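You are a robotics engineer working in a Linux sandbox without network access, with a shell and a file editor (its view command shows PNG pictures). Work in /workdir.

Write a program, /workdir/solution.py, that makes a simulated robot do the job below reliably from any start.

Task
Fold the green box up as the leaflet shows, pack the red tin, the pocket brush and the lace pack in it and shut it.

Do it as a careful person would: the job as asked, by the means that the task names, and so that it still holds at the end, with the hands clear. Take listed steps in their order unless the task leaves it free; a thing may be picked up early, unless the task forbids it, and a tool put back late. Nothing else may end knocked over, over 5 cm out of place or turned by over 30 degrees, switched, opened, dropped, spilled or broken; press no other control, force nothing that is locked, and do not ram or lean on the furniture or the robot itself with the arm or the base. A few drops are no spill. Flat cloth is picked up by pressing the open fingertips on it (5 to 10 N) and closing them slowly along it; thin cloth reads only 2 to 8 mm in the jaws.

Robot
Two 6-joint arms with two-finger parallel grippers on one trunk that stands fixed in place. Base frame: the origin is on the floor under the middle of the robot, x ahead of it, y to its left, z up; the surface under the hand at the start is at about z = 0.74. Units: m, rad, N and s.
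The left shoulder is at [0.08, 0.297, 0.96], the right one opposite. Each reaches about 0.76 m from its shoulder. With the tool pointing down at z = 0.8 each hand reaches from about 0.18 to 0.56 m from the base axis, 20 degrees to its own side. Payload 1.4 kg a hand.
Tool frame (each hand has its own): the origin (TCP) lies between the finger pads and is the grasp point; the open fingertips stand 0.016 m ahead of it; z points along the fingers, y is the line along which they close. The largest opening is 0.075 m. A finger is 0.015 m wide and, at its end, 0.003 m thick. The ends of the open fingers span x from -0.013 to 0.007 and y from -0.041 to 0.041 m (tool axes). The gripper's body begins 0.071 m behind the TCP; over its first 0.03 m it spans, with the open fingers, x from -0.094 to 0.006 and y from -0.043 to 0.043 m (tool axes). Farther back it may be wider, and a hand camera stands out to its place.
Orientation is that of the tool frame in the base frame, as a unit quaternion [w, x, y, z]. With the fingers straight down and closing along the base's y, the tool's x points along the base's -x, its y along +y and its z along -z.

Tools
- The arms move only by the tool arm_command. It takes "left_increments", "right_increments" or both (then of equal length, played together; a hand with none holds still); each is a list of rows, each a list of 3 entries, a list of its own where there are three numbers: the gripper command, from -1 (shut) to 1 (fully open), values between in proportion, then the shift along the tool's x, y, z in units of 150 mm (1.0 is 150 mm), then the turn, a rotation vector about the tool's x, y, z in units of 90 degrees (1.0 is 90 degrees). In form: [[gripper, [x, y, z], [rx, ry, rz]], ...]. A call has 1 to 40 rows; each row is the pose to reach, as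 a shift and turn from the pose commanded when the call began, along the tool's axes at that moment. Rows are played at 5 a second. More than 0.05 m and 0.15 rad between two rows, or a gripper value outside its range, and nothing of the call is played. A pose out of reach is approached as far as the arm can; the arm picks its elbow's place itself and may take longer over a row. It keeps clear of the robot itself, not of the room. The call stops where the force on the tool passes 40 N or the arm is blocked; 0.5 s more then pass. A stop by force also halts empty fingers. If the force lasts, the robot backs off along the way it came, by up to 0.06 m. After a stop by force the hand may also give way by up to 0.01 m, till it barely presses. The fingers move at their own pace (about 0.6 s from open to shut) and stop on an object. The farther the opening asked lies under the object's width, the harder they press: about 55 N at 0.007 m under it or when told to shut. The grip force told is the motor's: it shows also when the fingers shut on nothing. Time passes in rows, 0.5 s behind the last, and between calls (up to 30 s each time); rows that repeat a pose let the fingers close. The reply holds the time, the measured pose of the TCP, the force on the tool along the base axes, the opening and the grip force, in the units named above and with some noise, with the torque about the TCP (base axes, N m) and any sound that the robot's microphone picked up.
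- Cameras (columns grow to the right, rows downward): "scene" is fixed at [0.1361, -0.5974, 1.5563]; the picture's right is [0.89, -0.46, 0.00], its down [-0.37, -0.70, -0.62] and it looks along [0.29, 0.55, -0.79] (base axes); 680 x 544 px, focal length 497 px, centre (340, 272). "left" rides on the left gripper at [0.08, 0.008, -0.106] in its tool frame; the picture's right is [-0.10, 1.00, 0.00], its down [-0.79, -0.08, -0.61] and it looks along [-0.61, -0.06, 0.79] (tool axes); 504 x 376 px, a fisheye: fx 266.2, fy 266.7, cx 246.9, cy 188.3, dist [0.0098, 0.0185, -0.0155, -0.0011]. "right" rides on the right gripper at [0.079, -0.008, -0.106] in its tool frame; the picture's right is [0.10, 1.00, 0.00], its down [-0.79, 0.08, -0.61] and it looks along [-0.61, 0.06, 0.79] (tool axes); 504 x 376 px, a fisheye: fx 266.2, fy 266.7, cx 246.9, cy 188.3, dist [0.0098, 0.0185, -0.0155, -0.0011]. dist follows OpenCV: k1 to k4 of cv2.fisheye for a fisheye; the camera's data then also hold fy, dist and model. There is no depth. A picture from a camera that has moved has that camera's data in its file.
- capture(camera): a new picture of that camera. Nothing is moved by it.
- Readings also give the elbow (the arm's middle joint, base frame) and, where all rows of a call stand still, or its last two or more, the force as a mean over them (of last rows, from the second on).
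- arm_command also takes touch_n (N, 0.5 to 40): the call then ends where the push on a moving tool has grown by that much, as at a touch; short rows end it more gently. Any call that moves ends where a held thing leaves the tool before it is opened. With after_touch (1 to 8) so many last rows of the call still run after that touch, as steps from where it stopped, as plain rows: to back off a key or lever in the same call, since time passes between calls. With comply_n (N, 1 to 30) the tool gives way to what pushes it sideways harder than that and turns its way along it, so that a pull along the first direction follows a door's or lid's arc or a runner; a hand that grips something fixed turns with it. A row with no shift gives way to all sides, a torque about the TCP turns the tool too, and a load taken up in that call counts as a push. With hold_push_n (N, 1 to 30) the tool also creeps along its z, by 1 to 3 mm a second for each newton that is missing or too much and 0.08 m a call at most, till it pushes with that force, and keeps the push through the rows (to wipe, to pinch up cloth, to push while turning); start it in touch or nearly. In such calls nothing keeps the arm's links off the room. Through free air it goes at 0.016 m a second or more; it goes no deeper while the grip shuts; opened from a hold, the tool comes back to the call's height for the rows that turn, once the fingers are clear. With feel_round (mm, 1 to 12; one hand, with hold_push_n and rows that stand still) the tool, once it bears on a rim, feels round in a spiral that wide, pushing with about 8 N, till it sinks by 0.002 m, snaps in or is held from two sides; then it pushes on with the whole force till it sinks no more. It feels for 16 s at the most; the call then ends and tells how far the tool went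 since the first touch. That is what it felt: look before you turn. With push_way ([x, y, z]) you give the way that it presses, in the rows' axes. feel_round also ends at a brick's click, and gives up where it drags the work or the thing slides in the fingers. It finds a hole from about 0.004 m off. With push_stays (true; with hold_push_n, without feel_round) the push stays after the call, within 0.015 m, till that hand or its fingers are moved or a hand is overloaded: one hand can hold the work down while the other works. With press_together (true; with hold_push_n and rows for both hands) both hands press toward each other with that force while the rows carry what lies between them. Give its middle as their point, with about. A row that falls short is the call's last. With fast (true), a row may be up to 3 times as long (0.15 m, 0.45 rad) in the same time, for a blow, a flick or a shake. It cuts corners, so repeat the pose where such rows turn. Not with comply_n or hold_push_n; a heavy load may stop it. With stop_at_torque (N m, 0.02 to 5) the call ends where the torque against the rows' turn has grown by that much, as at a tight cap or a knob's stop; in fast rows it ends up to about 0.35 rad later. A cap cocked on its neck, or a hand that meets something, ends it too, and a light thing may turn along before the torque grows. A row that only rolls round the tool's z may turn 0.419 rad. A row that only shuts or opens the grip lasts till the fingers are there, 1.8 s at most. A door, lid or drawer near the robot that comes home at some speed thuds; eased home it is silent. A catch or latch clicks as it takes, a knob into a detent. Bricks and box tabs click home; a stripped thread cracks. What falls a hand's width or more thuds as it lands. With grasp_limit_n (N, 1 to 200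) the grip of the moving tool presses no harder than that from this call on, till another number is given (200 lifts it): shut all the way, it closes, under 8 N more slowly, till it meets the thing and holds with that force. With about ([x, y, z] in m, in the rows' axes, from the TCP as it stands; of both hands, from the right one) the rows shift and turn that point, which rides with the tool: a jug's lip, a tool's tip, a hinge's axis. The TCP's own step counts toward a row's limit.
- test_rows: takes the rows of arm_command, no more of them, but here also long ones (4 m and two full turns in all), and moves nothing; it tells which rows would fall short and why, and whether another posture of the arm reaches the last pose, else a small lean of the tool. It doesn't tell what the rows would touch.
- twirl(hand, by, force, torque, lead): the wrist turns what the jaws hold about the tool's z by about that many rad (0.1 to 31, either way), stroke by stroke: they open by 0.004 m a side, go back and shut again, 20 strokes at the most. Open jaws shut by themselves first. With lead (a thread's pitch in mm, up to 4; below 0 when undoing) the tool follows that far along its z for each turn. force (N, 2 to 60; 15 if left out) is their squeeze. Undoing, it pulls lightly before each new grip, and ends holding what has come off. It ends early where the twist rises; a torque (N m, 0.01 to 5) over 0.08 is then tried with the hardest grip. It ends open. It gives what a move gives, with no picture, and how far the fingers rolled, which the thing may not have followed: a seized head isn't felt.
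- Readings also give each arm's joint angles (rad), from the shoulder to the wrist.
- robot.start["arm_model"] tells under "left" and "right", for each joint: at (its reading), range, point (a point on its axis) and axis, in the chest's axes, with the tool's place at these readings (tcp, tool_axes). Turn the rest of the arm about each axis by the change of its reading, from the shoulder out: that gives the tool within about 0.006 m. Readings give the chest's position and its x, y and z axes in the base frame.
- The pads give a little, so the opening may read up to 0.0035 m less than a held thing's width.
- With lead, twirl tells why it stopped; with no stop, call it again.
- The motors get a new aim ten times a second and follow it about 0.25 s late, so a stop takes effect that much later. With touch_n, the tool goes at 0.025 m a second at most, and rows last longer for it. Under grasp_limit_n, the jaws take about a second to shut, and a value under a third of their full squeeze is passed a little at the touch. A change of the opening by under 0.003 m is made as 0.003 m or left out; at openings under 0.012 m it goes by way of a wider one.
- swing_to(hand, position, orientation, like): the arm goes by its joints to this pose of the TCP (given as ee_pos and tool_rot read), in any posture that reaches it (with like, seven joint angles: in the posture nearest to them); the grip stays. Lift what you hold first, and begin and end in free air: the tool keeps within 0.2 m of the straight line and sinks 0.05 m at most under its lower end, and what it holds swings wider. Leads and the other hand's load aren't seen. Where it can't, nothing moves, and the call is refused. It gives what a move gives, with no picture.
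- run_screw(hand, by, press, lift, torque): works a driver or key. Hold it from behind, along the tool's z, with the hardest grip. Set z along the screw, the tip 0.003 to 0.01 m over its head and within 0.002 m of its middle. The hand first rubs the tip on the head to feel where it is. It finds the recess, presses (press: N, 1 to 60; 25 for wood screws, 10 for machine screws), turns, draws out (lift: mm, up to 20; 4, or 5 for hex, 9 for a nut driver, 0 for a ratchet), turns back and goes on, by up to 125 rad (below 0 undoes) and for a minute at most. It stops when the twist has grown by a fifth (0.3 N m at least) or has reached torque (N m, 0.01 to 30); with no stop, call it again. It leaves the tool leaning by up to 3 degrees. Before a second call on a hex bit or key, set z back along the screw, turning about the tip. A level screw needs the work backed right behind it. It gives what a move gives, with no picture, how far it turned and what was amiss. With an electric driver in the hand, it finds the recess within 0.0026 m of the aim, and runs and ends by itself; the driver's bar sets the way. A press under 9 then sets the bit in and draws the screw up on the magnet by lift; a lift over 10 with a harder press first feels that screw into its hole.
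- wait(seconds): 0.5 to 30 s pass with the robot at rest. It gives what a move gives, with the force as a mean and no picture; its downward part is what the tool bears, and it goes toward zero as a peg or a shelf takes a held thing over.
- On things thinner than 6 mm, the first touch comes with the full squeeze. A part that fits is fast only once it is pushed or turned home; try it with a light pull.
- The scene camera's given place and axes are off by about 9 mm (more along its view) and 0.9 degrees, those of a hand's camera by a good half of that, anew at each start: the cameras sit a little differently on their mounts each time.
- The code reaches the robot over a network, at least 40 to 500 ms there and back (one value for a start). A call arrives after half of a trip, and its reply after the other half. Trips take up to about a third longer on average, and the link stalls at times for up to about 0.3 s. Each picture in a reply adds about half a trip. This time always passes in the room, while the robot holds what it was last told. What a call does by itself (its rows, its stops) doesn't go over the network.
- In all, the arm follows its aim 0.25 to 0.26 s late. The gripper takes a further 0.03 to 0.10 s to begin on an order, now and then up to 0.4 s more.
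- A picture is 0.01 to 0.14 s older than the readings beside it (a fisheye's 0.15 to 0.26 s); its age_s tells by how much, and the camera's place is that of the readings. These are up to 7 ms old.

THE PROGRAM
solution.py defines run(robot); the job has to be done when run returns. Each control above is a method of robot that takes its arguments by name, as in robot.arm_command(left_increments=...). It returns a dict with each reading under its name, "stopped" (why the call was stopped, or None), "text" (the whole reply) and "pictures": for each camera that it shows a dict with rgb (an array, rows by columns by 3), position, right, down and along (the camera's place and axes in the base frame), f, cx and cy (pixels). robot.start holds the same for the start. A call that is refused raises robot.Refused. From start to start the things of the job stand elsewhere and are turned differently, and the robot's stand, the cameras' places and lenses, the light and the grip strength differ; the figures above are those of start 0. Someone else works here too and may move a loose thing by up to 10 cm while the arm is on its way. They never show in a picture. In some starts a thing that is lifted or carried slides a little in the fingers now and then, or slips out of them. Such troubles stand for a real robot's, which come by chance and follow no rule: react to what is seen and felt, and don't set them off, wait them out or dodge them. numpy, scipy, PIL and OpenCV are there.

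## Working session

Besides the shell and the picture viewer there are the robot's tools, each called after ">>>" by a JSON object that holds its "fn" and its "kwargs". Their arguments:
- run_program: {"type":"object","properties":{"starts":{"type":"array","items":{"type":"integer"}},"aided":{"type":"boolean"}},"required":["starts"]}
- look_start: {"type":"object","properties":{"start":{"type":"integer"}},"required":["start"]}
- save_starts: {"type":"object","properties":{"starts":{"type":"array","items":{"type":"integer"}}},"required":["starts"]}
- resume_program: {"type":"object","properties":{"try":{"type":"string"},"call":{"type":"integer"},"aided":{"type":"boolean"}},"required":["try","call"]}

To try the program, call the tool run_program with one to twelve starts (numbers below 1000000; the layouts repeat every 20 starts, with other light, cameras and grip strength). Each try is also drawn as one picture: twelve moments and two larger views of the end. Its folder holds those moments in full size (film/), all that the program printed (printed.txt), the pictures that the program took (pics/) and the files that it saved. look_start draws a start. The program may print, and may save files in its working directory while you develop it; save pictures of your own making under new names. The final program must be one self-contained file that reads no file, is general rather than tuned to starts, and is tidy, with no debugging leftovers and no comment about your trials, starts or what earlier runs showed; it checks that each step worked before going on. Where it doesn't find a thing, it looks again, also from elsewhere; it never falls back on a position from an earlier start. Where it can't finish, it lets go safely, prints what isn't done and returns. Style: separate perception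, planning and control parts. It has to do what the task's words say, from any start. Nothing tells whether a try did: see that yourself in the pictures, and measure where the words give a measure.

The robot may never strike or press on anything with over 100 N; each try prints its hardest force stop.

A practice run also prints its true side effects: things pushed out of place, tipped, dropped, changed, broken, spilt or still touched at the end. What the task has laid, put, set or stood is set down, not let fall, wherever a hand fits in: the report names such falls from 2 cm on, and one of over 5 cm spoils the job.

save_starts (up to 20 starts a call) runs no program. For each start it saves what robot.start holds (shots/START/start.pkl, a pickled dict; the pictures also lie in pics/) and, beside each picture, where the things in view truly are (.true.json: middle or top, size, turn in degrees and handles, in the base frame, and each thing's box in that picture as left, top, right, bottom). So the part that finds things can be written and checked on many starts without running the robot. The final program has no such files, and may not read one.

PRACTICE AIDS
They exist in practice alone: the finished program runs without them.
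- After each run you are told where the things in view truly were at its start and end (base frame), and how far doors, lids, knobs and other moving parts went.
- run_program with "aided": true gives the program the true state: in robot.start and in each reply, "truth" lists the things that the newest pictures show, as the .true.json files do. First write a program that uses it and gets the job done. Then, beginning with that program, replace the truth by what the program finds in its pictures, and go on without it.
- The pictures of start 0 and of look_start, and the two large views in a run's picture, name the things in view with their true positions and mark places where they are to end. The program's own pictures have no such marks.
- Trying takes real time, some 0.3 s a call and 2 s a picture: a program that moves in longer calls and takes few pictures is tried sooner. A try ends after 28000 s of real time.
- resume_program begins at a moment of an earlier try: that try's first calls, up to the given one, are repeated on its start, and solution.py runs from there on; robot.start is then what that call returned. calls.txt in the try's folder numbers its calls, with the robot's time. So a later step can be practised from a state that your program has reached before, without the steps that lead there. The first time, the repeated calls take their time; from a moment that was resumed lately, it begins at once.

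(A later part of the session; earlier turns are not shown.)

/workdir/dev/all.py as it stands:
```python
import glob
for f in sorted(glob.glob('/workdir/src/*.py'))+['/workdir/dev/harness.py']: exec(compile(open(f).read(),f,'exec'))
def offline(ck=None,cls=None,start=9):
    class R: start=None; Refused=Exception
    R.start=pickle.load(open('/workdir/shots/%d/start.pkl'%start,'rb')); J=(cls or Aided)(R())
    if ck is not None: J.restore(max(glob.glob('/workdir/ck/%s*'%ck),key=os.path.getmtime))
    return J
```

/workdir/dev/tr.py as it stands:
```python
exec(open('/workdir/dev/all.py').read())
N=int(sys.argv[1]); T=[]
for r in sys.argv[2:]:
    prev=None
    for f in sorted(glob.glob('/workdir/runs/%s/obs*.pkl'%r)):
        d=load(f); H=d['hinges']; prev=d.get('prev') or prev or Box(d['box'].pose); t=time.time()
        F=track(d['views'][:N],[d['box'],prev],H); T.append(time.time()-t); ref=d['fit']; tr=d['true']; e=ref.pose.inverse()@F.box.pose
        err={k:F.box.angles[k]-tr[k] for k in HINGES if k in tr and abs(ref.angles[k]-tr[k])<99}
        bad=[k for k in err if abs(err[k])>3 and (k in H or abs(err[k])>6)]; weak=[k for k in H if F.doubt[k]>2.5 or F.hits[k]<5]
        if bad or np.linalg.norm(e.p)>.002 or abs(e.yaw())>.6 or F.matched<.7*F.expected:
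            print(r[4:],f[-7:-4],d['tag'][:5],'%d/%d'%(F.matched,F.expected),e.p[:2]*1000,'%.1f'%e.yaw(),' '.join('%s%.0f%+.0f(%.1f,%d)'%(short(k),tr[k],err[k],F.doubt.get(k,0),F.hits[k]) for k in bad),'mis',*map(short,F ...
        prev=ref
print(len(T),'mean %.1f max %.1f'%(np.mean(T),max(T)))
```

```bash
cd /workdir && cat src/b_arm.py src/e_planning.py
```

```text
# =============================================================================
# Arm model
# =============================================================================

ARM_BASE = {"left": np.array([0.06, 0.3, 0.96]), "right": np.array([0.06, -0.3, 0.96])}
UPPER_ARM, FOREARM, WRIST_LINK = 0.264, 0.2522, 0.074
WRIST_IN_TOOL = np.array([-0.044, 0.0, -0.1663])
JOINT_STIFFNESS = np.array([70.0, 80.0, 75.0, 10.0, 9.5, 10.0])
MAX_GAP = 0.075
TIP_AHEAD = 0.016


class Posture:
    """The elbow-up posture in which an arm holds its tool at a pose."""

    def __init__(self, hand, pose):
        base, x, z = ARM_BASE[hand], pose.R[:, 0], pose.R[:, 2]
        wrist = pose(WRIST_IN_TOOL)
        heading = math.atan2(wrist[1] - base[1], wrist[0] - base[0])
        out = np.array([math.cos(heading), math.sin(heading), 0.0])
        side = np.array([-out[1], out[0], 0.0])
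        swing = math.asin(max(-1.0, min(1.0, z @ side)))
        pitch = math.atan2(z @ out, z[2]) % (2 * math.pi)
        link = math.sin(pitch) * out + math.cos(pitch) * UP
        back = math.cos(pitch) * out - math.sin(pitch) * UP
        roll = math.atan2(cross(back, x) @ z, back @ x)
        shoulder, knuckle = base + 0.02 * out, wrist - WRIST_LINK * link
        r, height = (knuckle - shoulder) @ out, knuckle[2] - shoulder[2]
        span = math.hypot(r, height)
        bend = math.acos(max(-1.0, min(1.0, (span ** 2 - UPPER_ARM ** 2 - FOREARM ** 2) / (2 * UPPER_ARM * FOREARM))))
        lift = math.atan2(r, height) - math.atan2(FOREARM * math.sin(bend), UPPER_ARM + FOREARM * math.cos(bend))
        elbow = shoulder + UPPER_ARM * (math.sin(lift) * out + math.cos(lift) * UP)
        nod = pitch - lift - bend - 0.24
        self.joints = np.array([heading, lift, bend + 0.24, nod, swing, roll])
        self.points = [base, shoulder, elbow, knuckle, wrist, wrist]
        self.axes = [UP, side, side, side, back, z]
        self.margin = min((UPPER_ARM + FOREARM - 0.004 - span) * 10, 2.814 - bend, 1.536 - abs(nod),
                          1.536 - abs(swing), 2.059 - abs(roll), 2.059 - lift, lift + 1.536)
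        self.masses = [(1.5, (shoulder + elbow) / 2), (1.0, (elbow + knuckle) / 2), (0.45, knuckle), (0.4, wrist),
                       (0.7, wrist + 0.07 * z)]

    def torques(self, wrench, origin):
        return np.array([axis @ (wrench[3:] + cross(origin - point, wrench[:3]))
                         for point, axis in zip(self.points, self.axes)])

    def stiffness(self, point):
        """The force that it takes to hold a point of the tool off its place, per metre."""
        jacobian = np.array([cross(axis, point - origin) for origin, axis in zip(self.points, self.axes)])
        return np.linalg.inv(jacobian.T @ (jacobian / JOINT_STIFFNESS[:, None]) + np.eye(3) / 2000)

    def turned(self, pose, changes):
        for point, axis, change in list(zip(self.points, self.axes, changes))[::-1]:
            pose = Pose.hinge(point, axis * change) @ pose
        return pose

    def gravity_torques(self):
        return np.array([sum(9.81 * m * cross(UP, c - point) @ axis for m, c in self.masses[first:])
                         for first, point, axis in zip((0, 0, 1, 3, 4, 4), self.points, self.axes)])


def forward(hand, joints):
    """The tool pose at given joint angles."""
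    heading, lift, elbow, nod, swing, roll = joints
    out = np.array([math.cos(heading), math.sin(heading), 0.0])

    def pitched(angle):
        return math.sin(angle) * out + math.cos(angle) * UP

    link, back = pitched(lift + elbow + nod), pitched(lift + elbow + nod + math.pi / 2)
    wrist = (ARM_BASE[hand] + 0.02 * out + UPPER_ARM * pitched(lift) + FOREARM * pitched(lift + elbow - 0.24)
             + WRIST_LINK * link)
    z = math.cos(swing) * link + math.sin(swing) * cross(UP, out)
    R = axes_zx(z, math.cos(roll) * back + math.sin(roll) * cross(z, back))
    return Pose(wrist - R @ WRIST_IN_TOOL, R)


# Balls (x, y, z, radius in mm, tool frame) that cover one finger, from its pad outward, and the rest of the hand.
FINGER_BALLS = np.array([[4, 1.5, 13, 3], [-1, 1.5, 13, 3], [-6, 1.5, 13, 3], [3, 3, 3, 4], [-15, 3, 3, 4],
                         [1, 5.5, -12, 6], [-14, 5.5, -12, 6], [-28, 5.5, -12, 6], [-2, 10, -28, 10], [-22, 10, -28, 10],
                         [-42, 10, -30, 10], [-6, 15, -46, 14], [-34, 15, -48, 14], [-62, 15, -54, 12],
                         [-6, 15, -64, 14], [-42, 15, -64, 14], [-80, 15, -65, 13]]) * MM
HAND_BALLS = np.array([[x, y, -86, 16] for x in (-9, -32, -56, -79) for y in (-30, 0, 30)]
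                      + [[-44, 0, -112, 34], [-44, 0, -140, 34], [-44, 0, -166, 38],
                         [25, 0, -115, 10], [52, 0, -115, 10], [83, 0, -112, 20]]) * MM
FINGER_COUNT, WRIST_BALLS = 2 * len(FINGER_BALLS), slice(-11, -9)


def arm_balls(hand, pose, gap):
    """Centres and radii of balls that cover an arm; the fingers' come first."""
    finger = FINGER_BALLS + [0, gap / 2, 0, 0]
    tool = np.vstack([finger, finger * [1, -1, 1, 1], HAND_BALLS])
    posture = Posture(hand, pose)
    _, shoulder, elbow, knuckle, wrist, _ = posture.points
    links = [wrist + 0.05 * posture.axes[4], wrist - 0.05 * posture.axes[4], *np.linspace(knuckle, elbow, 5),
             *np.linspace(elbow, shoulder, 5)[1:]]
    return np.vstack([pose(tool[:, :3]), links]), np.r_[tool[:, 3], 0.034, 0.034, np.full(9, 0.05)]


class Calibration:
    """Maps what an arm's motors report to where its tool and camera truly are."""

    MEAN = np.r_[np.zeros(6), np.radians([0.03, 0.04, 0.75, 0.2]), np.zeros(6)]
    SPREAD = np.r_[np.radians([1.2, 1.2, 1.2, 2.2, 2.0, 2.0]), np.radians([0.03, 0.05, 0.3, 0.3]),
                   [0.006] * 3, [0.008] * 3]

    def __init__(self, hand, values=None):
        self.hand = hand
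        self.values = self.MEAN.copy() if values is None else values

    def true(self, read, posture=None):
        posture = posture or Posture(self.hand, read)
        return posture.turned(read, self.values[:6] + np.r_[0, self.values[6:10], 0] * posture.gravity_torques())

    def read(self, true, rounds=3):
        read = true
        for _ in range(rounds):
            read = read.nudged(true.minus(self.true(read)))
        return read

    def mount(self, nominal):
        return nominal.nudged(self.values[10:])


# =============================================================================
# Planning: waypoints, free space and ways through it
# =============================================================================

TIP, TIP_CORNERS = (0, 0, 16), (-5.5, 6.5)
DOWN = axes_zx(-UP, (-1, 0, 0))
HAND_CAMERA, SIGHT_LINE = np.array([0.08, 0.0, -0.106]), unit([-0.37, 0.0, 0.93])
TABLE_BEGINS = 0.25


class Way:
    """A waypoint: a true tool pose, the opening, the wrench that the tool exerts and the folds that it has made there."""

    def __init__(self, pose, opening, wrench=None, folds=None):
        self.pose, self.opening, self.folds = pose, opening, folds
        self.wrench = np.zeros(6) if wrench is None else wrench

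    def pushing(self, force, at=TIP):
        """The same waypoint with a force exerted at a point of the tool (mm)."""
        force = np.asarray(force, float)
        return Way(self.pose, self.opening, self.wrench + np.r_[force, cross(self.pose.R @ at * MM, force)], self.folds)

    def folding(self, folds):
        return Way(self.pose, self.opening, self.wrench, folds)

    def moved(self, shift):
        return Way(shift @ self.pose, self.opening, (self.wrench.reshape(2, 3) @ shift.R.T).ravel(), self.folds)

    def backed(self, distance):
        """The waypoint some mm back along the fingers."""
        return Way(self.pose.shifted(-self.pose.R[:, 2] * distance * MM), self.opening, None, self.folds)

    def raised(self, height):
        return Way(self.pose.shifted(UP * height * MM), self.opening, None, self.folds)


def place(R, point, opening, at=TIP):
    """The waypoint that puts a point of the tool (mm) on a point of the room, with an opening in mm."""
    return Way(Pose(np.asarray(point) - R @ at * MM, R), opening * MM)


class Stroke:
    """Waypoints played at a speed in mm a row, and a pause after them. A firm stroke may use so many N to keep its path."""

    def __init__(self, ways, speed=10, hold=0.0, firm=0.0, until_click=False, **options):
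        self.ways, self.speed, self.hold, self.firm = ways, speed, hold, firm
        self.until_click, self.options = until_click, options


class Option:
    """One way to do something, whose strokes are worked out only when asked for."""

    def __init__(self, penalty, make, *arguments, pins=None, outcome=None):
        self.penalty, self.make, self.arguments, self.pins, self.outcome = penalty, make, arguments, pins, outcome

    def strokes(self):
        return self.make(*self.arguments)


class Pins:
    """Options for steadying the box with the other hand, `during` some strokes that bring it to `folds`."""

    def __init__(self, options, touched, folds=None, during=slice(None), need=9.0):
        self.options, self.touched, self.folds, self.during, self.need = options, touched, folds or {}, during, need


class Action:
    """All the options for one step, what the fingers may touch in it, and the folds that it should leave."""

    def __init__(self, name, options, touched, outcome=None, hands=HANDS):
        self.name, self.options, self.touched, self.outcome, self.hands = name, options, touched, outcome or {}, hands


class Plan:
    """The chosen option, with the hand that does it and the other hand's pin."""

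    def __init__(self, action, hand, option, pin, rating):
        self.action, self.hand, self.option, self.strokes, self.pin = action, hand, option, option.strokes, pin
        self.rating, self.worth, self.outcome = rating, rating - option.penalty, option.outcome or action.outcome


class Slab:
    """A cuboid to keep clear of."""

    def __init__(self, pose, size):
        self.pose, self.half = pose, np.array(size) / 2

    def distance(self, points):
        outside = abs((points - self.pose.p) @ self.pose.R) - self.half
        return np.linalg.norm(np.maximum(outside, 0), axis=-1) + np.minimum(outside.max(-1), 0)


ROBOT_PLATE = Slab(Pose((-0.025, 0, 0.775)), (0.35, 0.8, 0.2))
ROBOT_POST = Slab(Pose((0, 0, 1.3)), (0.08, 0.08, 0.8))


def other(hand):
    return HANDS[1 - HANDS.index(hand)]


class Planner:
    """Judges and finds moves among the box, the other things on the table and the robot itself."""

    def __init__(self, arms):
        self.arms, self.slabs = arms, {}
        self.box, self.frames = None, []

    def set_box(self, box, *or_else):
        """Sets the box to plan for, and other states that it may be in and that are to be kept clear of too."""
        self.box, self.frames = box, [named for state in (box, *or_else) for named in state.frames().items()]

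    def clearance(self, hand, way, touched=None):
        """The least gap to things in the room; the fingers may meet the table and what is `touched`."""
        centres, radii = arm_balls(hand, way.pose, way.opening)
        skip = 0 if touched is None else FINGER_COUNT
        gaps = centres[:, 2] - TABLE_Z
        gaps[:skip] = np.inf
        for name, frame in self.box.folded(way.folds).frames().items() if way.folds else self.frames:
            local = (centres - frame.p) @ frame.R
            gap = np.hypot(np.maximum(PANELS[name].beyond(local[:, :2]), 0), local[:, 2]) - CARD / 2
            if skip and (name in touched or frame.R[2, 2] > 0.995 and frame.p[2] < TABLE_Z + 2 * CARD):
                gap[:skip] = np.inf
            gaps = np.minimum(gaps, gap)
        for name, slab in self.slabs.items():
            first = skip if skip and name in touched else 0
            gaps[first:] = np.minimum(gaps[first:], slab.distance(centres[first:]))
        return float((gaps - radii).min())

    def self_clearance(self, hand, command, opening, partner):
        """What is left of the gap that the robot keeps between a commanded hand and the rest of itself."""
        centres, radii = arm_balls(hand, command, opening)
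        gaps = np.minimum(ROBOT_PLATE.distance(centres), ROBOT_POST.distance(centres)) - 0.01
        gaps[-4:] = np.inf
        gaps[:-11] = np.minimum(gaps[:-11], np.linalg.norm(centres[:-11, None] - centres[-5:], axis=-1).min(1) - 0.06)
        if partner is not None:
            others, sizes = partner
            gaps = np.minimum(gaps, (np.linalg.norm(centres[:, None] - others, axis=-1) - sizes).min(1) - 0.015)
        return float((gaps - radii).min())

    def balls(self, hand, way):
        """The balls of an arm as the other arm has to keep clear of them."""
        centres, radii = arm_balls(hand, self.arms.command(hand, way), way.opening)
        radii[WRIST_BALLS] += 0.016
        return centres, radii

    def rate(self, hand, strokes, touched=(), partner=None, floor=-np.inf, shift=None):
        """How comfortable a move is: 1 is ample, below 0 cannot be done. `partner` is the other arm's balls."""
        ways = [way for stroke in strokes for way in stroke.ways]
        ways = [stroke.ways[-1] for stroke in strokes][::-1] + ways[::max(1, len(ways) // 8)]
        rating, rolls, commands = 1.0, [], []
        for k, way in enumerate(ways):
            ways[k] = way.moved(shift) if shift else way
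            if Posture(hand, ways[k].pose).margin < -0.25:
                return -1.0
            commands.append(self.arms.command(hand, ways[k], 1))
            posture = Posture(hand, commands[-1])
            rolls.append(posture.joints[5])
            rating = min(rating, (posture.margin - 0.03) / 0.25)
            if rating <= floor:
                return rating
        if np.abs(np.diff(rolls[len(strokes):])).max(initial=0) > 2.0:
            return -1.0
        for way, command in zip(ways, commands):
            rating = min(rating, self.self_clearance(hand, command, way.opening, partner) / 0.012)
            rating = min(rating, self.clearance(hand, way, touched) / 0.012) if rating > floor else rating
            if rating <= floor:
                break
        return rating

    def with_box(self, box):
        planner = copy.copy(self)
        planner.set_box(box)
        return planner

    def plan(self, action, least=0.0, pose=None, enough=np.inf):
        """The best way to do an action, or None; with `pose`, as if the box stood there."""
        planner, shift = self, None
        if pose:
            planner, shift = self.with_box(Box(pose, self.box.angles)), pose @ self.box.pose.inverse()
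        best, worth = None, -np.inf
        for option in sorted(action.options, key=lambda option: option.penalty):
            for hand in action.hands:
                floor = max(worth + option.penalty, least)
                if floor >= 1 or best and best.rating >= enough:
                    return best
                rating, pin = planner.rate(hand, option.strokes, action.touched, None, floor, shift), None
                if rating > floor and option.pins:
                    steady, pin = planner.beside(hand, option, floor, shift)
                    rating = min(rating, steady) if pin else rating - option.pins.need
                if rating > floor:
                    best, worth = Plan(action, hand, option, pin, rating), rating - option.penalty
        return best

    def beside(self, hand, option, floor, shift):
        """The best pin for the other hand that stays clear of a move, with its rating."""
        pins = option.pins
        ways = [way for stroke in option.strokes[pins.during] for way in stroke.ways]
        ways = ways[::-max(1, len(ways) // 6)]
        partner = tuple(map(np.concatenate, zip(*[self.balls(hand, way.moved(shift) if shift else way) for way in ways])))
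        planner, best, worth = self.with_box(self.box.folded(pins.folds)), (0.0, None), -np.inf
        for pin in sorted(pins.options, key=lambda option: option.penalty):
            if max(worth + pin.penalty, floor) >= 1:
                break
            least = max(worth + pin.penalty, floor)
            rating = planner.rate(other(hand), pin.strokes[1:2], pins.touched, partner, least, shift)
            if rating > least and self.rate(other(hand), pin.strokes[:1], pins.touched, None, 0.1, shift) > 0.1:
                best, worth = (rating, pin.strokes), rating - pin.penalty
        return best

    def elbow_room(self, pose):
        """The least gap between the card and what else stands about, were the box at a pose."""
        frames = Box(pose, self.box.angles).frames()
        points = np.vstack([frame(EDGES[name][0][::3]) for name, frame in frames.items()])
        return min(slab.distance(points).min() for slab in [ROBOT_PLATE, *self.slabs.values()])

    def places(self, station):
        """Places on the table to which the box can slide freely, those nearest to a station first."""
        def remoteness(place):
            return np.linalg.norm(place * [0.0015, 0.001, 0.003])

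        here = self.box.pose
        on_lid = self.box.angles["front"] > 60 and self.box.angles["back"] < 10
        corners = np.array([[x, y, 0] for x in (-88, 88) for y in (-82, 240 if on_lid else 82)]) * MM
        wanted = min(0.008, self.elbow_room(here) - 0.003)
        changes = np.array(list(itertools.product(range(-45, 76, 15), range(-400, 401, 20), range(-40, 41, 8))), float)
        for dx, dy, yaw in sorted(changes, key=remoteness):
            pose = station.nudged(np.array([dx * MM, dy * MM, 0, 0, 0, math.radians(yaw)]))
            if (abs(pose.p[1]) < 0.3 and pose(corners)[:, 0].min() > TABLE_BEGINS and self.elbow_room(pose) > 0.01
                    and all(self.elbow_room(here.towards(pose, share)) > wanted for share in (0.2, 0.4, 0.6, 0.8))):
                yield pose

    def viewpoint(self, hand, target, bearing, lean=0.0, pitch=0.0, distance=0.29):
        """A waypoint from which a hand's camera, facing a bearing, sees a point clear of the fingers; or None."""
        heading = math.degrees(math.atan2(*(target - ARM_BASE[hand])[1::-1]))
        for more in (0, 12, 24, 36, 48):
            R = (turn(UP, heading) @ turn((1, 0, 0), lean) @ turn((0, 1, 0), -pitch - more)
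                 @ turn(UP, bearing - heading) @ DOWN)
            way = Way(Pose(target - R @ (HAND_CAMERA + distance * SIGHT_LINE), R), MAX_GAP)
            if self.rate(hand, [Stroke([way])], floor=0.6) > 0.6 and self.clearance(hand, way) > 0.03:
                return way
        return None

    def lifted(self, hand, way, height):
        """A reachable waypoint about `height` above another."""
        inward = unit((ARM_BASE[hand] - way.pose.p) * [1, 1, 0])
        for pull in np.arange(0, 0.2, 0.02):
            pose = way.pose.shifted(UP * height + inward * pull)
            if Posture(hand, self.arms.calibration[hand].read(pose, 1)).margin > 0.05:
                return Way(pose, way.opening)
        return way

    def sweep(self, hand, start, goal):
        """Waypoints along which the joints turn evenly."""
        arm = self.arms.calibration[hand]
        first, last = (Posture(hand, arm.read(way.pose)).joints for way in (start, goal))
        count = math.ceil(max(np.max(abs(last - first) * [1.6, 1.6, 1.3, 1, 1, 1]) / 0.115, 1))
        return [Way(arm.true(forward(hand, first + (last - first) * share)),
                    start.opening + (goal.opening - start.opening) * share)
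                for share in np.arange(1, count) / count] + [goal]

    def transit(self, hand, goal, margin=0.015):
        """A free way from where a hand is to a waypoint, lifted as high as that takes."""
        start = Way(self.arms.way[hand].pose, self.arms.way[hand].opening)
        partner = self.balls(other(hand), self.arms.way[other(hand)])

        def room(way):
            return min(self.clearance(hand, way),
                       self.self_clearance(hand, self.arms.command(hand, way, 1), way.opening, partner) + 0.01)

        wanted = min(margin, room(start) - 0.002, room(goal) - 0.002)
        best = (-np.inf, None)
        for level in (None, 0.86, 0.9, 0.95, 1.0, 1.06):
            stops = [start, goal]
            if level:
                stops[1:1] = [self.lifted(hand, way, level - way.pose.p[2]) for way in stops if way.pose.p[2] < level]
            path = [way for a, b in zip(stops, stops[1:]) for way in self.sweep(hand, a, b)]
            gap = min(map(room, path))
            if gap >= wanted:
                return path
            best = max(best, (gap, path), key=lambda found: found[0])
        return best[1]
```

```bash
cd /workdir && cat src/f_folds.py src/g_actions.py
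```

```text
# =============================================================================
# Planning: the strokes that fold a crease
# =============================================================================

KEEP = 0.57  # the share of a held fold that the card keeps
GOODS_SQUEEZE = 9.0


def polar(radius, degrees):
    return radius * np.array([math.cos(math.radians(degrees)), math.sin(math.radians(degrees))])


def spaced(first, last, step):
    return np.linspace(first, last, max(1, math.ceil(abs(last - first) / step)) + 1)


class Stance:
    """How a hand stands at a crease: spun about its fingers, and tilted along the crease.

    Points are (x, z) in mm in the crease's frame; `lean` turns the hand the way the crease folds.
    """

    def __init__(self, crease, spin, tilt):
        self.crease = crease
        self.R = turn((1, 0, 0), tilt) @ axes_zy(-UP, (1, 0, 0)) @ turn(UP, spin)
        self.outer = round(self.R[0, 1])
        slope = self.R[2, 0] if abs(tilt) < 60 else 0
        self.corner = TIP[0] if abs(slope) < 0.05 else TIP_CORNERS[int(slope < 0)]

    def way(self, point, lean, gap, finger=0, opening=None, force=(0, 0)):
        """Puts the outer (1) or inner (-1) fingertip, or the middle between them (0), on a point."""
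        at = (self.corner, self.outer * finger * gap / 2, 16)
        way = place(self.crease.R @ turn((0, -1, 0), lean) @ self.R, self.crease([point[0] * MM, 0, point[1] * MM]),
                    gap if opening is None else opening, at)
        return way.pushing(self.crease.R @ [force[0], 0, force[1]], at)


def pry(stance, length, angle, top):
    """Lifts a panel off the table: one fingertip presses it by the crease, the other grips its edge."""
    foot, gap = 5.0, length - 5.0

    def held(lean, opening, press):
        point = polar(foot + lean / 12, lean) + polar(1.5, lean + 90)
        return stance.way(point, lean - 3, gap, -1, opening, (0, -press))

    def spread(height, inner=0.0, outer=0.0):
        way = stance.way((foot - 2, height), -2.7, gap + 8, -1, force=(0, -inner))
        return way.pushing(-UP * outer, (stance.corner, stance.outer * (gap + 8) / 2, 16))

    eased = 0.55 * top + 8
    gripping = held(0, 0, 20).pushing(-UP * 3, (stance.corner, stance.outer * gap / 2, 16))
    return [Stroke([spread(30 + length * math.sin(math.radians(angle))), spread(10)], 10),
            Stroke([spread(1.5), spread(1.5, 20, 3)], 5),
            Stroke([gripping] * 3, 10, hold=0.5, grasp_limit_n=7), Stroke([held(2, 0, 21)] * 3, 10, hold=0.5, grasp_limit_n=16),
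            Stroke([held(lean, 0, 21) for lean in spaced(2, top, 10)], 6, hold=2.0),
            Stroke([held(eased, 0, 18)], 10),
            Stroke([held(eased, gap + 12, 6), held(eased, gap + 12, 0).backed(25)], 10, grasp_limit_n=200)]


def swing(stance, radius, angle, top, press, hold):
    """Turns a clamped panel about its crease, holds it there, eases it back and lets go."""
    def held(at, gap=0, force=0):
        return stance.way(polar(radius, at), at - 90, gap).pushing(-UP * force)

    rest = max(KEEP * top + 3, min(angle, 80))
    return [Stroke([held(at, 0, press) for at in spaced(angle, top, 12)], 11, hold=hold),
            Stroke([held(at) for at in spaced(top, rest, 12)] + [held(rest, gap) for gap in (12, 20, 28)], 12)]


def raise_and_swing(stance, length, angle, top):
    """Shuts the jaws on a half-raised panel while lifting with its edge, then swings it on to `top`."""
    depth = min(length * math.sin(math.radians(angle)) - 3, 24)

    def closing(at, slack=0.0, force=0.0):
        gap = depth / math.tan(math.radians(at)) + 3 / math.sin(math.radians(at))
        tip = polar(length, at) + [1.5 + slack, -depth]
        return stance.way(tip, 0, min(gap + 2 * slack, 75), 1, force=(0, -force))

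    around = closing(angle, 6)
    gaps = spaced(depth / math.tan(math.radians(angle)), 0, 3.5)
    strokes = [Stroke([around.backed(depth + 15), around], 10),
               Stroke([closing(math.degrees(math.atan2(depth, gap)), 0, 3) for gap in gaps], 6),
               *swing(stance, length - depth, 90, top, 4, 7.0)]
    return strokes + [Stroke([strokes[-1].ways[-1].backed(depth + 15)], 15)]


def fold_over(stance, length, angle, top, steepest):
    """One fingertip stands on the parent panel while the other closes on a standing panel and presses it far over."""
    foot = min(57, 66 - length * math.cos(math.radians(angle)))
    stand, flat = np.array([-foot, 2.8]), steepest + 90

    def way(at, slack=0.0, press=1.0):
        late = max(at - flat, 0) / (top - flat)
        if late:
            span = polar(polar(1, flat) @ stand, at) + polar(1.5, at - 90) - stand
            lean, gap = math.degrees(math.atan2(span[1], span[0])), np.linalg.norm(span)
        else:
            lean = np.interp(at, (angle, 105), (4, steepest))
            gap = min((polar(length, at) - stand) @ polar(1, lean) + 1.5 + slack, 75)
        held = stance.way(stand, lean, gap, -1, gap - late * press, press * np.array([-4 * late, -20 + 10 * late]))
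        return held.pushing(-UP * 18 * late * press, (stance.corner, stance.outer * gap / 2, 16))

    around, free = way(angle, 12, 0), way(angle, 75, 0)
    return [Stroke([around.backed(length + 12), around.backed(8)], 10), Stroke([around, way(angle, 12)], 5),
            Stroke([way(at) for at in np.r_[spaced(angle, flat, 10), spaced(flat, top, 9)[1:]]], 5, hold=8.0),
            Stroke([way(at, 2, 0.7) for at in spaced(top, 100, 15)[1:]] + [free, free.backed(length + 12)], 10)]


def press_over(stance, length, angle, top):
    """Presses on the edge of a standing panel and walks it over and down."""
    def on_edge(at, force, above=0.0):
        tip = polar(length, at) + [1.5, 1.5 * abs(math.cos(math.radians(at))) + above]
        return stance.way(tip, 0, 0, force=(-0.25 * force if at < 115 else 0, -force))

    rest = KEEP * top
    return [Stroke([on_edge(angle, 0, 25), on_edge(angle, 0, 5)], 10),
            Stroke([on_edge(angle, 0), on_edge(angle + 2, 5)], 4),
            Stroke([on_edge(at, np.interp(at, (110, 150), (5, 8))) for at in spaced(angle, top, 12)[1:]], 6, hold=9.0,
                   firm=10, settle=1.2),
            Stroke([on_edge(at, 0) for at in spaced(top, rest + 15, 10)] + [on_edge(rest + 15, 0, 25)], 8)]


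def ear_radius(stance):
    """How far from its crease an ear is held, so that the slanted edge of the finger stays clear of the side wall."""
    slant = stance.R @ [-1, 0, -1]
    return max(36.0, 20.5 - 22 * slant[0] / abs(slant[1]))


def roll_ear(stance, angle, top):
    """Clamps an upright ear from above and rolls it about its crease."""
    around = stance.way(polar(ear_radius(stance), angle), angle - 90, 30)
    strokes = [Stroke([around.backed(40), around], 10), *swing(stance, ear_radius(stance), angle, top, 2, 6.0)]
    return strokes + [Stroke([strokes[-1].ways[-1].backed(40)], 15)]


def carry(stance, angle, lean, shift):
    """Clamps a standing wall and slides the whole box by a rigid shift."""
    opening = 28 + 24 * abs(math.cos(math.radians(angle - lean)))
    around, held = stance.way(polar(46, angle) - polar(12, 90 + lean), lean, opening), stance.way(polar(34, 90 + lean), lean, 0)
    count = math.ceil(max(np.linalg.norm((shift @ held.pose).minus(held.pose) * [1, 1, 1, 0, 0, 0.3]) / 0.03, 1))
    ways = [Way((held.pose.towards(shift @ held.pose, share)).shifted(UP * MM), 0.0) for share in np.arange(count + 1) / count]
    free = around.moved(shift)
    return [Stroke([around.backed(40), around], 10), Stroke([held] * 2, 4), Stroke(ways, 12), Stroke([free] * 2, 4),
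            Stroke([free.backed(40)], 12)]


def roll_over(stance, pried):
    """Raises the front wall and rolls the inner wall over it.

    The inner fingertip pushes near the rim, so that the rim's crease gives first, then slides down to the tabs.
    The outer finger takes over the front wall, and the jaws squeeze the tabs over the base to their slots.
    """
    front, rim, inner = (PANELS[name].length for name in ("front", "rim", "inner"))
    #          front wall, rim, inner wall, fingertip from the edge, lean, outer finger's slack
    stages = np.array([[0, 0, pried, 18, -30, 0], [35, 4, pried + 5, 21, -30, 10], [65, 6, pried + 8, 25, -25, 20],
                       [88, 8, pried + 12, 30, -18, 20], [90, 25, 38, 32, -12, 16], [90, 55, 40, 32, -8, 12],
                       [90, 80, 42, 31, -4, 5], [90, 90, 45, 22, 0, 0], [90, 90, 50, 12, 2, 0], [90, 90, 62, 11, 3, 0],
                       [90, 88, 74, 11, 3, 0]])

    def way(up, over, down, inset, lean, slack):
        edge = polar(front, up) + polar(rim, up + over) + polar(inner, up + over + down)
        slope, across = max(up + over + down, 105 + lean), polar(1, lean)
        tip = edge - polar(inset, slope) + polar(3, slope - 90) + polar(2.1, lean - 45)
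        gap = (polar(front, up) + polar(1.5, up - 90) - tip) @ across + slack
        return stance.way(tip, lean, float(np.clip(min(gap, (tip[1] - 8) / max(-across[1], 0.01)), 0, 75)), -1)

    def run(first, last):
        return [way(*np.array([np.interp(at, range(len(stages)), column) for column in stages.T]))
                for at in spaced(first, last, 0.34)]

    def pinch(gap):
        return stance.way((-0.5, 15), 3, gap, 1, gap if gap > 10 else 0)

    def lever(lean, couple, press):
        held = stance.way(np.array([-3.5, front]) + polar(43, lean - 90), lean, 9.8, 1, 0, (0, -press))
        held.wrench[3:] += stance.crease.R @ [0, -couple, 0]
        return held

    begin, free = way(*stages[0]), stance.way((-3.4, 19), 0, 30)
    before = Way(begin.pose.shifted(stance.crease.R[:, 0] * 10 * MM), 0.0)
    return [Stroke([before.raised(35), before], 10), Stroke(run(0, 3), 8, firm=8), Stroke(run(3, 10), 5, firm=12),
            Stroke([pinch(gap) for gap in (19, 15, 9.8, 9.8, 9.8, 9.8)], 5),
            Stroke([lever(*step) for step in ((3, 1, 14), (5, 1.8, 16), (8, 2.4, 18), (12, 2.6, 18), (14, 2.8, 18))], 5,
                   until_click=True),
            Stroke([lever(3, 0, 0)] + [free] * 3 + [free.backed(70)], 12)]


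def lid_point(back, lid, along, off):
    """A point so many mm along the lid and off its outside, in the frame of the back wall's crease."""
    return polar(PANELS["back"].length, back) + polar(along, back + lid) + polar(off, back + lid - 90)


def flap_point(back, lid, flap, along, off):
    slope = back + lid + flap
    return lid_point(back, lid, PANELS["lid"].length, 0) + polar(along, slope) + polar(off, slope - 90)


def lift_lid(box, along, spin, tilt, top):
    """Starts the back wall's crease: the clamped flap lifts the lid off the table, pulling it straight."""
    back, lid, flap = (box.angles[name] for name in ("back", "lid", "flap"))

    def held(at, gap=0, pull=0):
        folds = {"back": at, "lid": lid + pull * 3}
        stance = Stance(box.folded(folds).crease("flap", along), spin, tilt)
        return stance.way(polar(26, flap), flap - 90, gap, force=(pull, 0)).folding(folds)

    rest = KEEP * top - 9
    return [Stroke([held(back, 28).backed(40), held(back, 28)], 10), Stroke([held(back)] * 2),
            Stroke([held(at, 0, min(at - back, 16) / 8) for at in spaced(back, top, 8)], 12, hold=5.0),
            Stroke([held(at) for at in spaced(top, rest, 8)] + [held(rest, 32)] * 2 + [held(rest, 32).backed(45)], 14)]


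def on_lid(stance, folds, lean, gap, off=0.0, force=0.0):
    """Puts the rear fingertip on the outside of the lid, or its flank under the lid's edge while that is low."""
    edge, slope = lid_point(folds["back"], folds["lid"], PANELS["lid"].length, 0), folds["back"] + folds["lid"]
    slope = max(slope, 106 + lean)
    blunt = 3 * max(1 - gap / 6, 0) * max(math.sin(math.radians(lean - slope + 270)), 0)
    tip = edge - polar(min(48, edge[1] - 18), slope) + polar(3 + blunt + off, slope - 90) + polar(2.1, lean - 135)
    return stance.way(tip, lean, gap, 1, force=polar(force, slope + 105)).folding(folds)


def raise_back(stance, back, lid, top):
    """Stands the back wall up by pushing on the lid, holds it there and lets it spring back."""
    def way(wall, bend=0.0, off=0.0, force=0.0):
        return on_lid(stance, {"back": wall, "lid": lid + bend}, -50, 0, off, force)

    rest = KEEP * top - 7
    return [Stroke([way(back, 0, 14).backed(50), way(back, 0, 14)], 10),
            Stroke([way(wall, min(wall - back, 12), 0, 2) for wall in spaced(back, top, 9)], 9, hold=7.0, firm=5),
            Stroke([way(wall) for wall in spaced(top, rest, 10)] + [way(rest, 0, 18), way(rest, 0, 18).backed(60)], 14)]


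def shut(stance, back, lid, flap):
    """Pushes the lid over with the rear fingertip; the front one folds the flap in behind the rim."""
    def way(wall, cover, lean, gap, off=0.0, force=0.0, tuck=flap):
        return on_lid(stance, {"back": wall, "lid": cover, "flap": tuck}, lean, gap, off, force)

    def tucking(cover, tuck, force):
        reach = lid_point(90, cover, 105, 3) - flap_point(90, cover, tuck, 33, 3)
        lean, gap = math.degrees(math.atan2(reach[1], reach[0])), np.linalg.norm(reach) - 3
        push = polar(force, cover + 255)
        return way(90, cover, lean, gap, 0, 1, tuck).pushing(stance.crease.R @ [push[0], 0, push[1]],
                                                             (stance.corner, -stance.outer * gap / 2, 16))

    bent = min(lid + (90 - back) / 3, 50)
    before, flush = way(back, lid, -50, 0, 15), way(90, 90, 0, 51, tuck=90)
    rising = [way(wall, np.interp(wall, (back, 90), (lid, bent)), -50, 0, 0, 1.5) for wall in spaced(back, 90, 8)]
    over = [way(90, cover, -48, 0, 0, 2) for cover in spaced(bent, 55, 8)[1:]]
    return [Stroke([before.backed(50), before], 10), Stroke(rising + over, 8, firm=5),
            Stroke([way(90, 55, -42, 72, 0, 2), way(90, 58, -22, 72, 0, 2), tucking(60, flap, 0)], 6, firm=5),
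            Stroke([tucking(61, tuck, 5) for tuck in spaced(flap, 114, 11)[1:]], 5, firm=7, settle=1.5),
            Stroke([tucking(cover, 114, 5) for cover in spaced(61, 76, 4)[1:]], 5, firm=7),
            Stroke([way(90, 79, 14, 54, 0, 2, 95), way(90, 84, 0, 54, 0, 3, 92)], 5),
            Stroke([flush.pushing(-UP * force) for force in (4, 12)], 5, hold=1.5),
            Stroke([flush, flush.raised(60)], 10)]


def pin(R, point, opening, force, drag=(0, 0, 0)):
    """Presses the fingertips on a point of the card, and takes them off again."""
    down = place(R, point, opening)
    approach = [down.raised(12).backed(55), down.raised(8)]
    return [Stroke(approach, 15), Stroke([down, down.pushing(-UP * force), down.pushing(drag - UP * force)], 6),
            Stroke([down] + approach[::-1], 15)]


def grip_on(item, R):
    """The tool pose whose pads lie over the middle of an item, the fingertips just clear of what it rests on."""
    pad, half = np.array([-3, 0, 8]) * MM, item.half[1]
    lowest = min((R @ (np.array([x * MM, y, TIP_AHEAD]) - pad))[2] for x in TIP_CORNERS for y in (-half, half))
    return Pose(item.pose.p + UP * (3 * MM - item.half[2] - lowest) - R @ pad, R)


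def pick(item, R):
    around = Way(grip_on(item, R), min(2 * item.half[1] + 26 * MM, MAX_GAP))
    held = Way(around.pose, 2 * item.half[1] - 12 * MM)
    return [Stroke([around.backed(20).raised(30), around.backed(20), around], 8),
            Stroke([held] * 7, grasp_limit_n=GOODS_SQUEEZE), Stroke([held.raised(20), held.backed(20).raised(30)], 10)]


def put(pose, width):
    held, free = Way(pose, width - 12 * MM), Way(pose, width + 8 * MM)
    return [Stroke([held.backed(40).raised(45), held.backed(20).raised(10), held.raised(8)], 10),
            Stroke([held, held.pushing(-UP * 2)], 4), Stroke([free] * 4, grasp_limit_n=200),
            Stroke([free.backed(20), free.backed(40).raised(45)], 10)]


def rake(item, way, distance, tilt, spin):
    """Draws an item some way nearer with the fingertips hooked behind it."""
    R = axes_zx(-UP - way * math.tan(math.radians(tilt)), way) @ turn(UP, spin)
    corner, hook = (TIP_CORNERS[1], 0, 16) if spin == 0 else TIP, 8 * MM
    behind = abs(way @ item.pose.R[:, :2]) @ item.half[:2] + hook * math.tan(math.radians(tilt + (spin != 0) * 12))
    first, last = (place(R, item.pose.p + way * (along - behind) + UP * (item.half[2] - hook), 0, corner)
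                   for along in (-8 * MM, distance))
    return [Stroke([first.raised(25).backed(15), first.raised(14), first], 8), Stroke([last], 6),
            Stroke([last.raised(14), last.raised(25).backed(15)], 8)]


# =============================================================================
# Planning: the options for each step
# =============================================================================

SIDES = [("side", 1), ("side", -1)]
WINGS = [("wing", 1), ("wing", -1)]
FRONT_EARS = [("front ear", 1), ("front ear", -1)]
BACK_EARS = [("back ear", 1), ("back ear", -1)]
FRONT = ["front", "rim", "inner"] + FRONT_EARS
LID = ["back", "lid", "flap"] + WINGS


def both(*values):
    return [sign * value for value in values for sign in ((1, -1) if value else (1,))]


def handles(box):
    """The walls by which the box can be slid about."""
    return [name for name in SIDES if box.angles[name] > 55]


def stances(box, name, spins, tilts, alongs, per_degree=1 / 150):
    creases = {along: box.crease(name, along) for along in alongs}
    return [(abs(tilt) * per_degree + abs(along) / 400, Stance(creases[along], spin, tilt))
            for spin, tilt, along in itertools.product(spins, tilts, alongs)]


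def presses(box, spots, leans, tilts, spins, force, drag=0.0):
    """Options for pressing on a spot of the box, the hand leaning over to its front; earlier values are preferred."""
    def make(spot, lean, tilt, spin):
        R = box.pose.R @ turn((1, 0, 0), lean) @ turn((0, 1, 0), tilt) @ axes_zy(-UP, (1, 0, 0)) @ turn(UP, spin)
        return pin(R, box.at(*spot), 0, force, box.way(0, 1, 0) * drag)

    return [Option(k / 40 + j / 20 + abs(tilt) / 200, make, spot, lean, tilt, spin)
            for (k, spot), (j, lean), tilt, spin in itertools.product(enumerate(spots), enumerate(leans), tilts, spins)]


def pry_action(box, name):
    return Action("pry", [Option(penalty + (50 - lean) / 60, pry, stance, PANELS[name].length, box.angles[name], lean)
                          for penalty, stance in stances(box, name, (0, 180), both(0, 7, 15), both(0, 20), 1 / 32)
                          for lean in (50, 42, 35)], family(name), {name: 21})


def swing_action(box, name, tops):
    return Action("swing", [Option(penalty + (tops[0] - top) / 120, raise_and_swing, stance, PANELS[name].length,
                                   box.angles[name], top, outcome={name: KEEP * top + 2})
                            for penalty, stance in stances(box, name, (0, 180), both(0, 20, 35), both(0, 25))
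                            for top in tops], family(name))


def press_action(box, name):
    return Action("press", [Option(penalty, press_over, stance, PANELS[name].length, box.angles[name], 150)
                            for penalty, stance in stances(box, name, (90, -90), both(0, 20), both(0, 20))],
                  family(name), dict.fromkeys(family(name), -18) | {name: 90})


def fold_over_action(box, name):
    return Action("fold", [Option(penalty + (38 - lean) / 50, fold_over, stance, PANELS[name].length, box.angles[name], 158, lean)
                           for penalty, stance in stances(box, name, (0, 180), both(0, 15), both(0, 20))
                           for lean in (38, 32)], family(name), {name: 93})


def crease_action(box, name):
    """The next stage in creasing a panel that lies on the table. The card keeps only part of each fold."""
    angle = box.angles[name]
    if angle < 14:
        return pry_action(box, name)
    if name in SIDES:
        tops = (140,) if handles(box) else (140, 130, 120, 112)
        return swing_action(box, name, tops) if angle < 77 else press_action(box, name)
    if name in WINGS:
        return swing_action(box, name, (128, 120)) if angle < 60 else fold_over_action(box, name)
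    return swing_action(box, name, (125,))


def ear_action(box, name):
    angle, up = box.angles[name], np.sign(box.crease(name).R[2, 1])
    pins = Pins(presses(box, [(0, -180, 3), (60, -185, 3), (-60, -185, 3)], (25, 45), both(0, 25), (0, 90, 180, 270), 7)
                + presses(box, [(0, 180, 3), (0, 250, 3)], (-25, -45), both(0, 25), (0, 90, 180, 270), 7), ["inner", "lid"])
    grips = [(tilt, Stance(box.crease(name, up * 8), spin, tilt - up * 90)) for spin in (0, 180) for tilt in both(0, 10, 20)]
    return Action("ear", [Option(abs(tilt) / 150 + (145 - top) / 30, roll_ear, stance, angle, top, pins=pins)
                          for tilt, stance in grips if ear_radius(stance) < 46 for top in (145, 138)],
                  [name, PANELS[name].parent], {name: 85})


def roll_action(box):
    pins = Pins(presses(box, [(0, 30, 3), (0, 18, 3)], (-25, -18, -32), both(0, 20), (90, 270), 11), ["base"], during=slice(2, 4))
    return Action("roll", [Option(penalty, roll_over, stance, box.angles["inner"], pins=pins)
                           for penalty, stance in stances(box, "front", (0, 180), both(0, 12, 25, 35), (0,))],
                  FRONT, dict.fromkeys(FRONT, 90))


def seat_action(box):
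    spots = [(x, -76, 65) for x in both(0, 30)]
    return Action("seat", presses(box, spots, (-10, -20, 0), both(0, 20, 35), (0, 90, 180, 270), 21), FRONT)


def base_pins(box, folds):
    return Pins(presses(box, [(0, y, 3) for y in (5, -10, 20)], (25, 32, 18), both(0, 15), (0, 90, 180, 270), 12),
                ["base"], folds)


def lift_action(box):
    pins = base_pins(box, {"back": 55})
    return Action("lift", [Option((50 - top) / 40 + abs(tilt) / 150 + abs(along) / 400, lift_lid, box, along, spin, tilt, top,
                                  pins=pins)
                           for top, spin, tilt, along in itertools.product((50, 42), (0, 180), both(0, 15, 30), both(0, 25))],
                  LID, {"back": 18})


def raise_action(box):
    back, lid = box.angles["back"], box.angles["lid"]
    pins = {top: base_pins(box, {"back": top, "lid": lid + 12}) for top in (89, 82, 75)}
    return Action("raise", [Option(penalty + (89 - top) / 40, raise_back, stance, back, lid, top, pins=pins[top])
                            for penalty, stance in stances(box, "back", (0, 180), both(0, 15, 30), (0,))
                            for top in pins], LID, {"back": 42})


def shut_action(box):
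    pins = {side: Pins(presses(box, [(side * x, -78, 62) for x in (35, 48)], (70, 64, 76), both(0, 20), (90, 270), 16, 4),
                       FRONT, {"back": 90, "lid": 55}, slice(2, 5)) for side in (1, -1)}
    return Action("shut", [Option(abs(tilt) / 150 + abs(along) / 200, shut, Stance(box.crease("back", along), spin, tilt),
                                  *(box.angles[name] for name in LID[:3]), pins=pins[np.sign(along)])
                           for spin, tilt, along in itertools.product((0, 180), both(0, 10, 20, 28), both(25, 40))],
                  LID + FRONT, dict.fromkeys(LID + BACK_EARS, 90))


def drag_action(box, goal):
    shift = goal @ box.pose.inverse()
    return Action("drag", [Option(penalty + abs(90 + lean - box.angles[name]) / 150, carry, stance, box.angles[name], lean, shift)
                           for name in handles(box) for lean in both(0, 18) if 90 + lean - box.angles[name] < 36
                           for penalty, stance in stances(box, name, (0, 180), both(0, 20, 35), both(0, 25))], SIDES)


def item_yaws(name):
    return range(0, 360, 30 if name == "red tin" else 180)


def pick_action(name, item):
    def make(yaw, tilt, lean):
        spun = Slab(item.pose @ Pose(R=turn(UP, yaw)), 2 * item.half)
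        return pick(spun, spun.pose.R @ turn((1, 0, 0), lean) @ turn((0, 1, 0), tilt) @ DOWN)

    return Action("pick", [Option(abs(tilt) / 150 + abs(lean) / 50, make, yaw, tilt, lean)
                           for yaw, tilt, lean in itertools.product(item_yaws(name), both(0, 12, 24, 34), both(0, 8))],
                  [name, "board"])


def rake_action(name, item, hand, distance):
    inward = unit((ARM_BASE[hand] - item.pose.p) * [1, 1, 0])
    way = item.pose.R[:, 1] * np.sign(item.pose.R[:, 1] @ inward)
    way = way if way @ inward > 0.6 else inward
    return Action("rake", [Option(tilt / 150 + abs(spin) / 900, rake, item, way, distance, tilt, spin)
                           for tilt, spin in itertools.product((10, 20, 28, 36, 44, 52), both(0, 90))],
                  [name, "board"], hands=[hand])


def put_action(box, name, hand, grip):
    """`grip` is the item's pose in the tool's frame. The flat goods lie on the robot's side of the box, the tin beyond."""
    near, size = -np.sign(box.pose.R[0, 0]), GOODS[name]
    x, y = {"red tin": (-45, 6), "pocket brush": (30, 34), "lace pack": (30, -19)}[name]

    def make(yaw, dx, dy, lean):
        tipped = turn((1, 0, 0), lean)
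        lift = CARD + size[2] / 2 + size[1] / 2 * abs(tipped[2, 1])
        pose = box.pose @ Pose(((x + dx) * near * MM, (y + dy) * MM, lift), turn(UP, yaw) @ tipped)
        return put(pose @ grip.inverse(), size[1])

    shifts = [(0, 0), (0, -16), (0, 16)] if name == "red tin" else [(0, 0), (-4, 3)]
    return Action("put", [Option(math.hypot(*shift) / 200 + abs(lean) / 60, make, yaw, *shift, lean)
                          for yaw, shift, lean in itertools.product(item_yaws(name), shifts, both(0, 8, 15))],
                  ["base", name], hands=[hand])
```

```bash
cd /workdir && ls runs | tail -30 && ls runs/046_start0 runs/049_start1 | head -150 | tr '\n' ' ' && time python3 dev/tr.py 3 046_start0 046_start14
```

```text
031_start14
032_start14
033_start14
034_start14
035_start14
036_start14
037_start14
038_start14
039_start14
040_start14
041_start14
042_start14
043_start14
044_start14
045_start14
046_start0
046_start14
047_start0
048_start0
049_start1
049_start10
049_start11
049_start18
049_start6
050_start11
051_start11
052_start1
053_start1
054_start1
055_start1
runs/046_start0: app002.pkl app004.pkl app006.pkl app008.pkl app010.pkl app012.pkl app014.pkl app016.pkl app018.pkl app020.pkl app022.pkl app024.pkl app026.pkl app028.pkl app030.pkl app032.pkl app034.pkl app036.pkl app038.pkl app040.pkl app042.pkl app044.pkl app046.pkl app048.pkl app050.pkl app052.pkl app054.pkl app056.pkl app058.pkl app060.pkl app062.pkl app064.pkl app066.pkl app068.pkl app070.pkl app072.pkl app074.pkl app076.pkl app078.pkl calls.txt film.png gap081.pkl gap084.pkl gap087.pkl goo080.pkl goo082.pkl goo083.pkl goo085.pkl goo086.pkl goo088.pkl log.txt obs003.pkl obs005.pkl obs007.pkl obs009.pkl obs011.pkl obs013.pkl obs015.pkl obs017.pkl obs019.pkl obs021.pkl obs023.pkl obs025.pkl obs027.pkl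 obs029.pkl obs031.pkl obs033.pkl obs035.pkl obs037.pkl obs039.pkl obs041.pkl obs043.pkl obs045.pkl obs047.pkl obs049.pkl obs051.pkl obs053.pkl obs055.pkl obs057.pkl obs059.pkl obs061.pkl obs063.pkl obs065.pkl obs067.pkl obs069.pkl obs071.pkl obs073.pkl obs075.pkl obs077.pkl obs079.pkl printed.txt solution.py sur001.pkl  runs/049_start1: app002.pkl app004.pkl app006.pkl app008.pkl app010.pkl app012.pkl app014.pkl app016.pkl app018.pkl app020.pkl app022.pkl app024.pkl app026.pkl app028.pkl app030.pkl app032.pkl app034.pkl app036.pkl app038.pkl app040.pkl app042.pkl app044.pkl app046.pkl app048.pkl app050.pkl app052.pkl app054.pkl app056.pkl app058.pkl app060.pkl app062.pkl app064.pkl app066.pkl app068.pkl app070.pkl app072.pkl calls.txt film.png log.txt obs003.pkl obs005.pkl obs007.pkl obs009.pkl obs011.pkl obs013.pkl obs015.pkl obs017.pkl obs019.pkl obs021.pkl obs023.pkl obs025.pkl obs027.pkl obs029.pkl obs031.pkl start0 009 pry r 526/566 [-0.1  0.2] 0.0 s-24-3(1.6,64) mis
start0 029 drag  666/763 [ 0.2 -0.1] 0.0 s-90+4(0.3,59) mis w+
start0 033 ear r 711/854 [-0.2 -0.4] -0.1 fe+85-86(0.6,37) mis w+
start0 035 drag  622/781 [0.1 0. ] -0.0 s-91+4(0.3,45) mis be-
start0 041 drag  647/751 [ 0.2 -0.2] -0.0 s-91+4(0.3,62) mis w+
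start0 043 drag  628/720 [ 0.2 -0.3] 0.0 s-91+4(0.3,62) mis
start0 045 roll  621/765 [-0.4  0.2] 0.0 ri79+7(5.8,58) in101-97(6.7,26) fe+90-7(0.7,28) fe-90-8(0.9,18) mis s+ fe+
start0 047 seat  717/837 [ 0.4 -0.1] -0.0 ri93+11(5.8,67) in86-100(6.7,21) fe+90-12(1.4,34) mis in fe-
start0 049 drag  595/795 [ 0.2 -0.1] 0.0 fe+90-13(1.5,19) s-90+4(0.4,60) fe-90-14(1.4,8) mis ba s+
start0 051 pry r 560/730 [-0.1 -0.1] -0.1 fe+90-14(1.9,7) mis s+ fe+
start0 053 swing 566/748 [0.2 0.5] -0.0 fl73+4(0.6,66) fe+90-14(2.0,8) mis s+
start0 055 pry r 642/768 [ 0.3 -0. ] -0.1 fe+90-13(1.9,15) fe-90-17(1.5,14) be-84-24(3.0,10) mis li be-
start0 057 drag  659/773 [ 0.1 -0.3] -0.1 s+90+3(0.4,95) fe+90-14(1.4,19) s-90+4(0.5,79) mis w+
start0 059 swing 660/858 [ 0.  -0.1] -0.1 w+82+4(0.6,44) be-84-39(1.5,10) mis li fe+ w+ be-
start0 061 press 714/863 [0. 0.] -0.1 fe+90-13(1.7,14) be-84-24(3.0,6) mis fe- be-
start0 063 pry r 624/707 [0.3 0.8] 0.1 fe+90-15(1.6,13) fe-90-15(1.6,12) mis
start0 065 swing 599/702 [0.8 0.8] 0.5 fe+90-14(1.7,8) mis fe-
start0 067 press 605/705 [0.6 0.5] 0.4 fe+90-15(1.7,8) fe-90-15(1.6,9) mis
start0 069 press 612/709 [0.8 0.7] 0.4 fe+90-14(1.7,12) fe-90-16(1.6,11) mis
start0 071 press 619/704 [0.7 0.7] 0.4 fe+90-15(1.7,12) fe-90-15(1.7,11) mis
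start0 073 press 573/700 [0.6 0.4] 0.1 fe+90-15(1.6,16) w+94+7(1.4,31) fe-90-15(1.6,11) w-96+4(0.5,43) mis
start0 075 drag  625/888 [ 1.8 -0.6] 0.3 fe+90-13(1.6,19) s-91+4(0.4,59) fe-90-14(1.4,8) mis fl s+
start0 077 lift  729/905 [0.7 0.3] 0.2 fe+90-14(1.5,13) fe-90-14(1.3,14) mis ba s+
start0 079 raise 135/340 [-50.3 -15.6] -37.2 ba64+25(1.7,12) li3-8(4.4,6) fl79-79(12.0,0) be+88+6(11.6,6) s-90-14(1.0,35) be-88+16(11.8,6) mis ba ba fl be-
start14 009 swing 520/695 [ 0.1 -0.2] -0.0 fe+0+4(1.1,4) mis ba fr ba s+ fe+
51 mean 1.3 max 6.1
real	1m6.736s
user	1m6.400s
sys	0m0.673s
```

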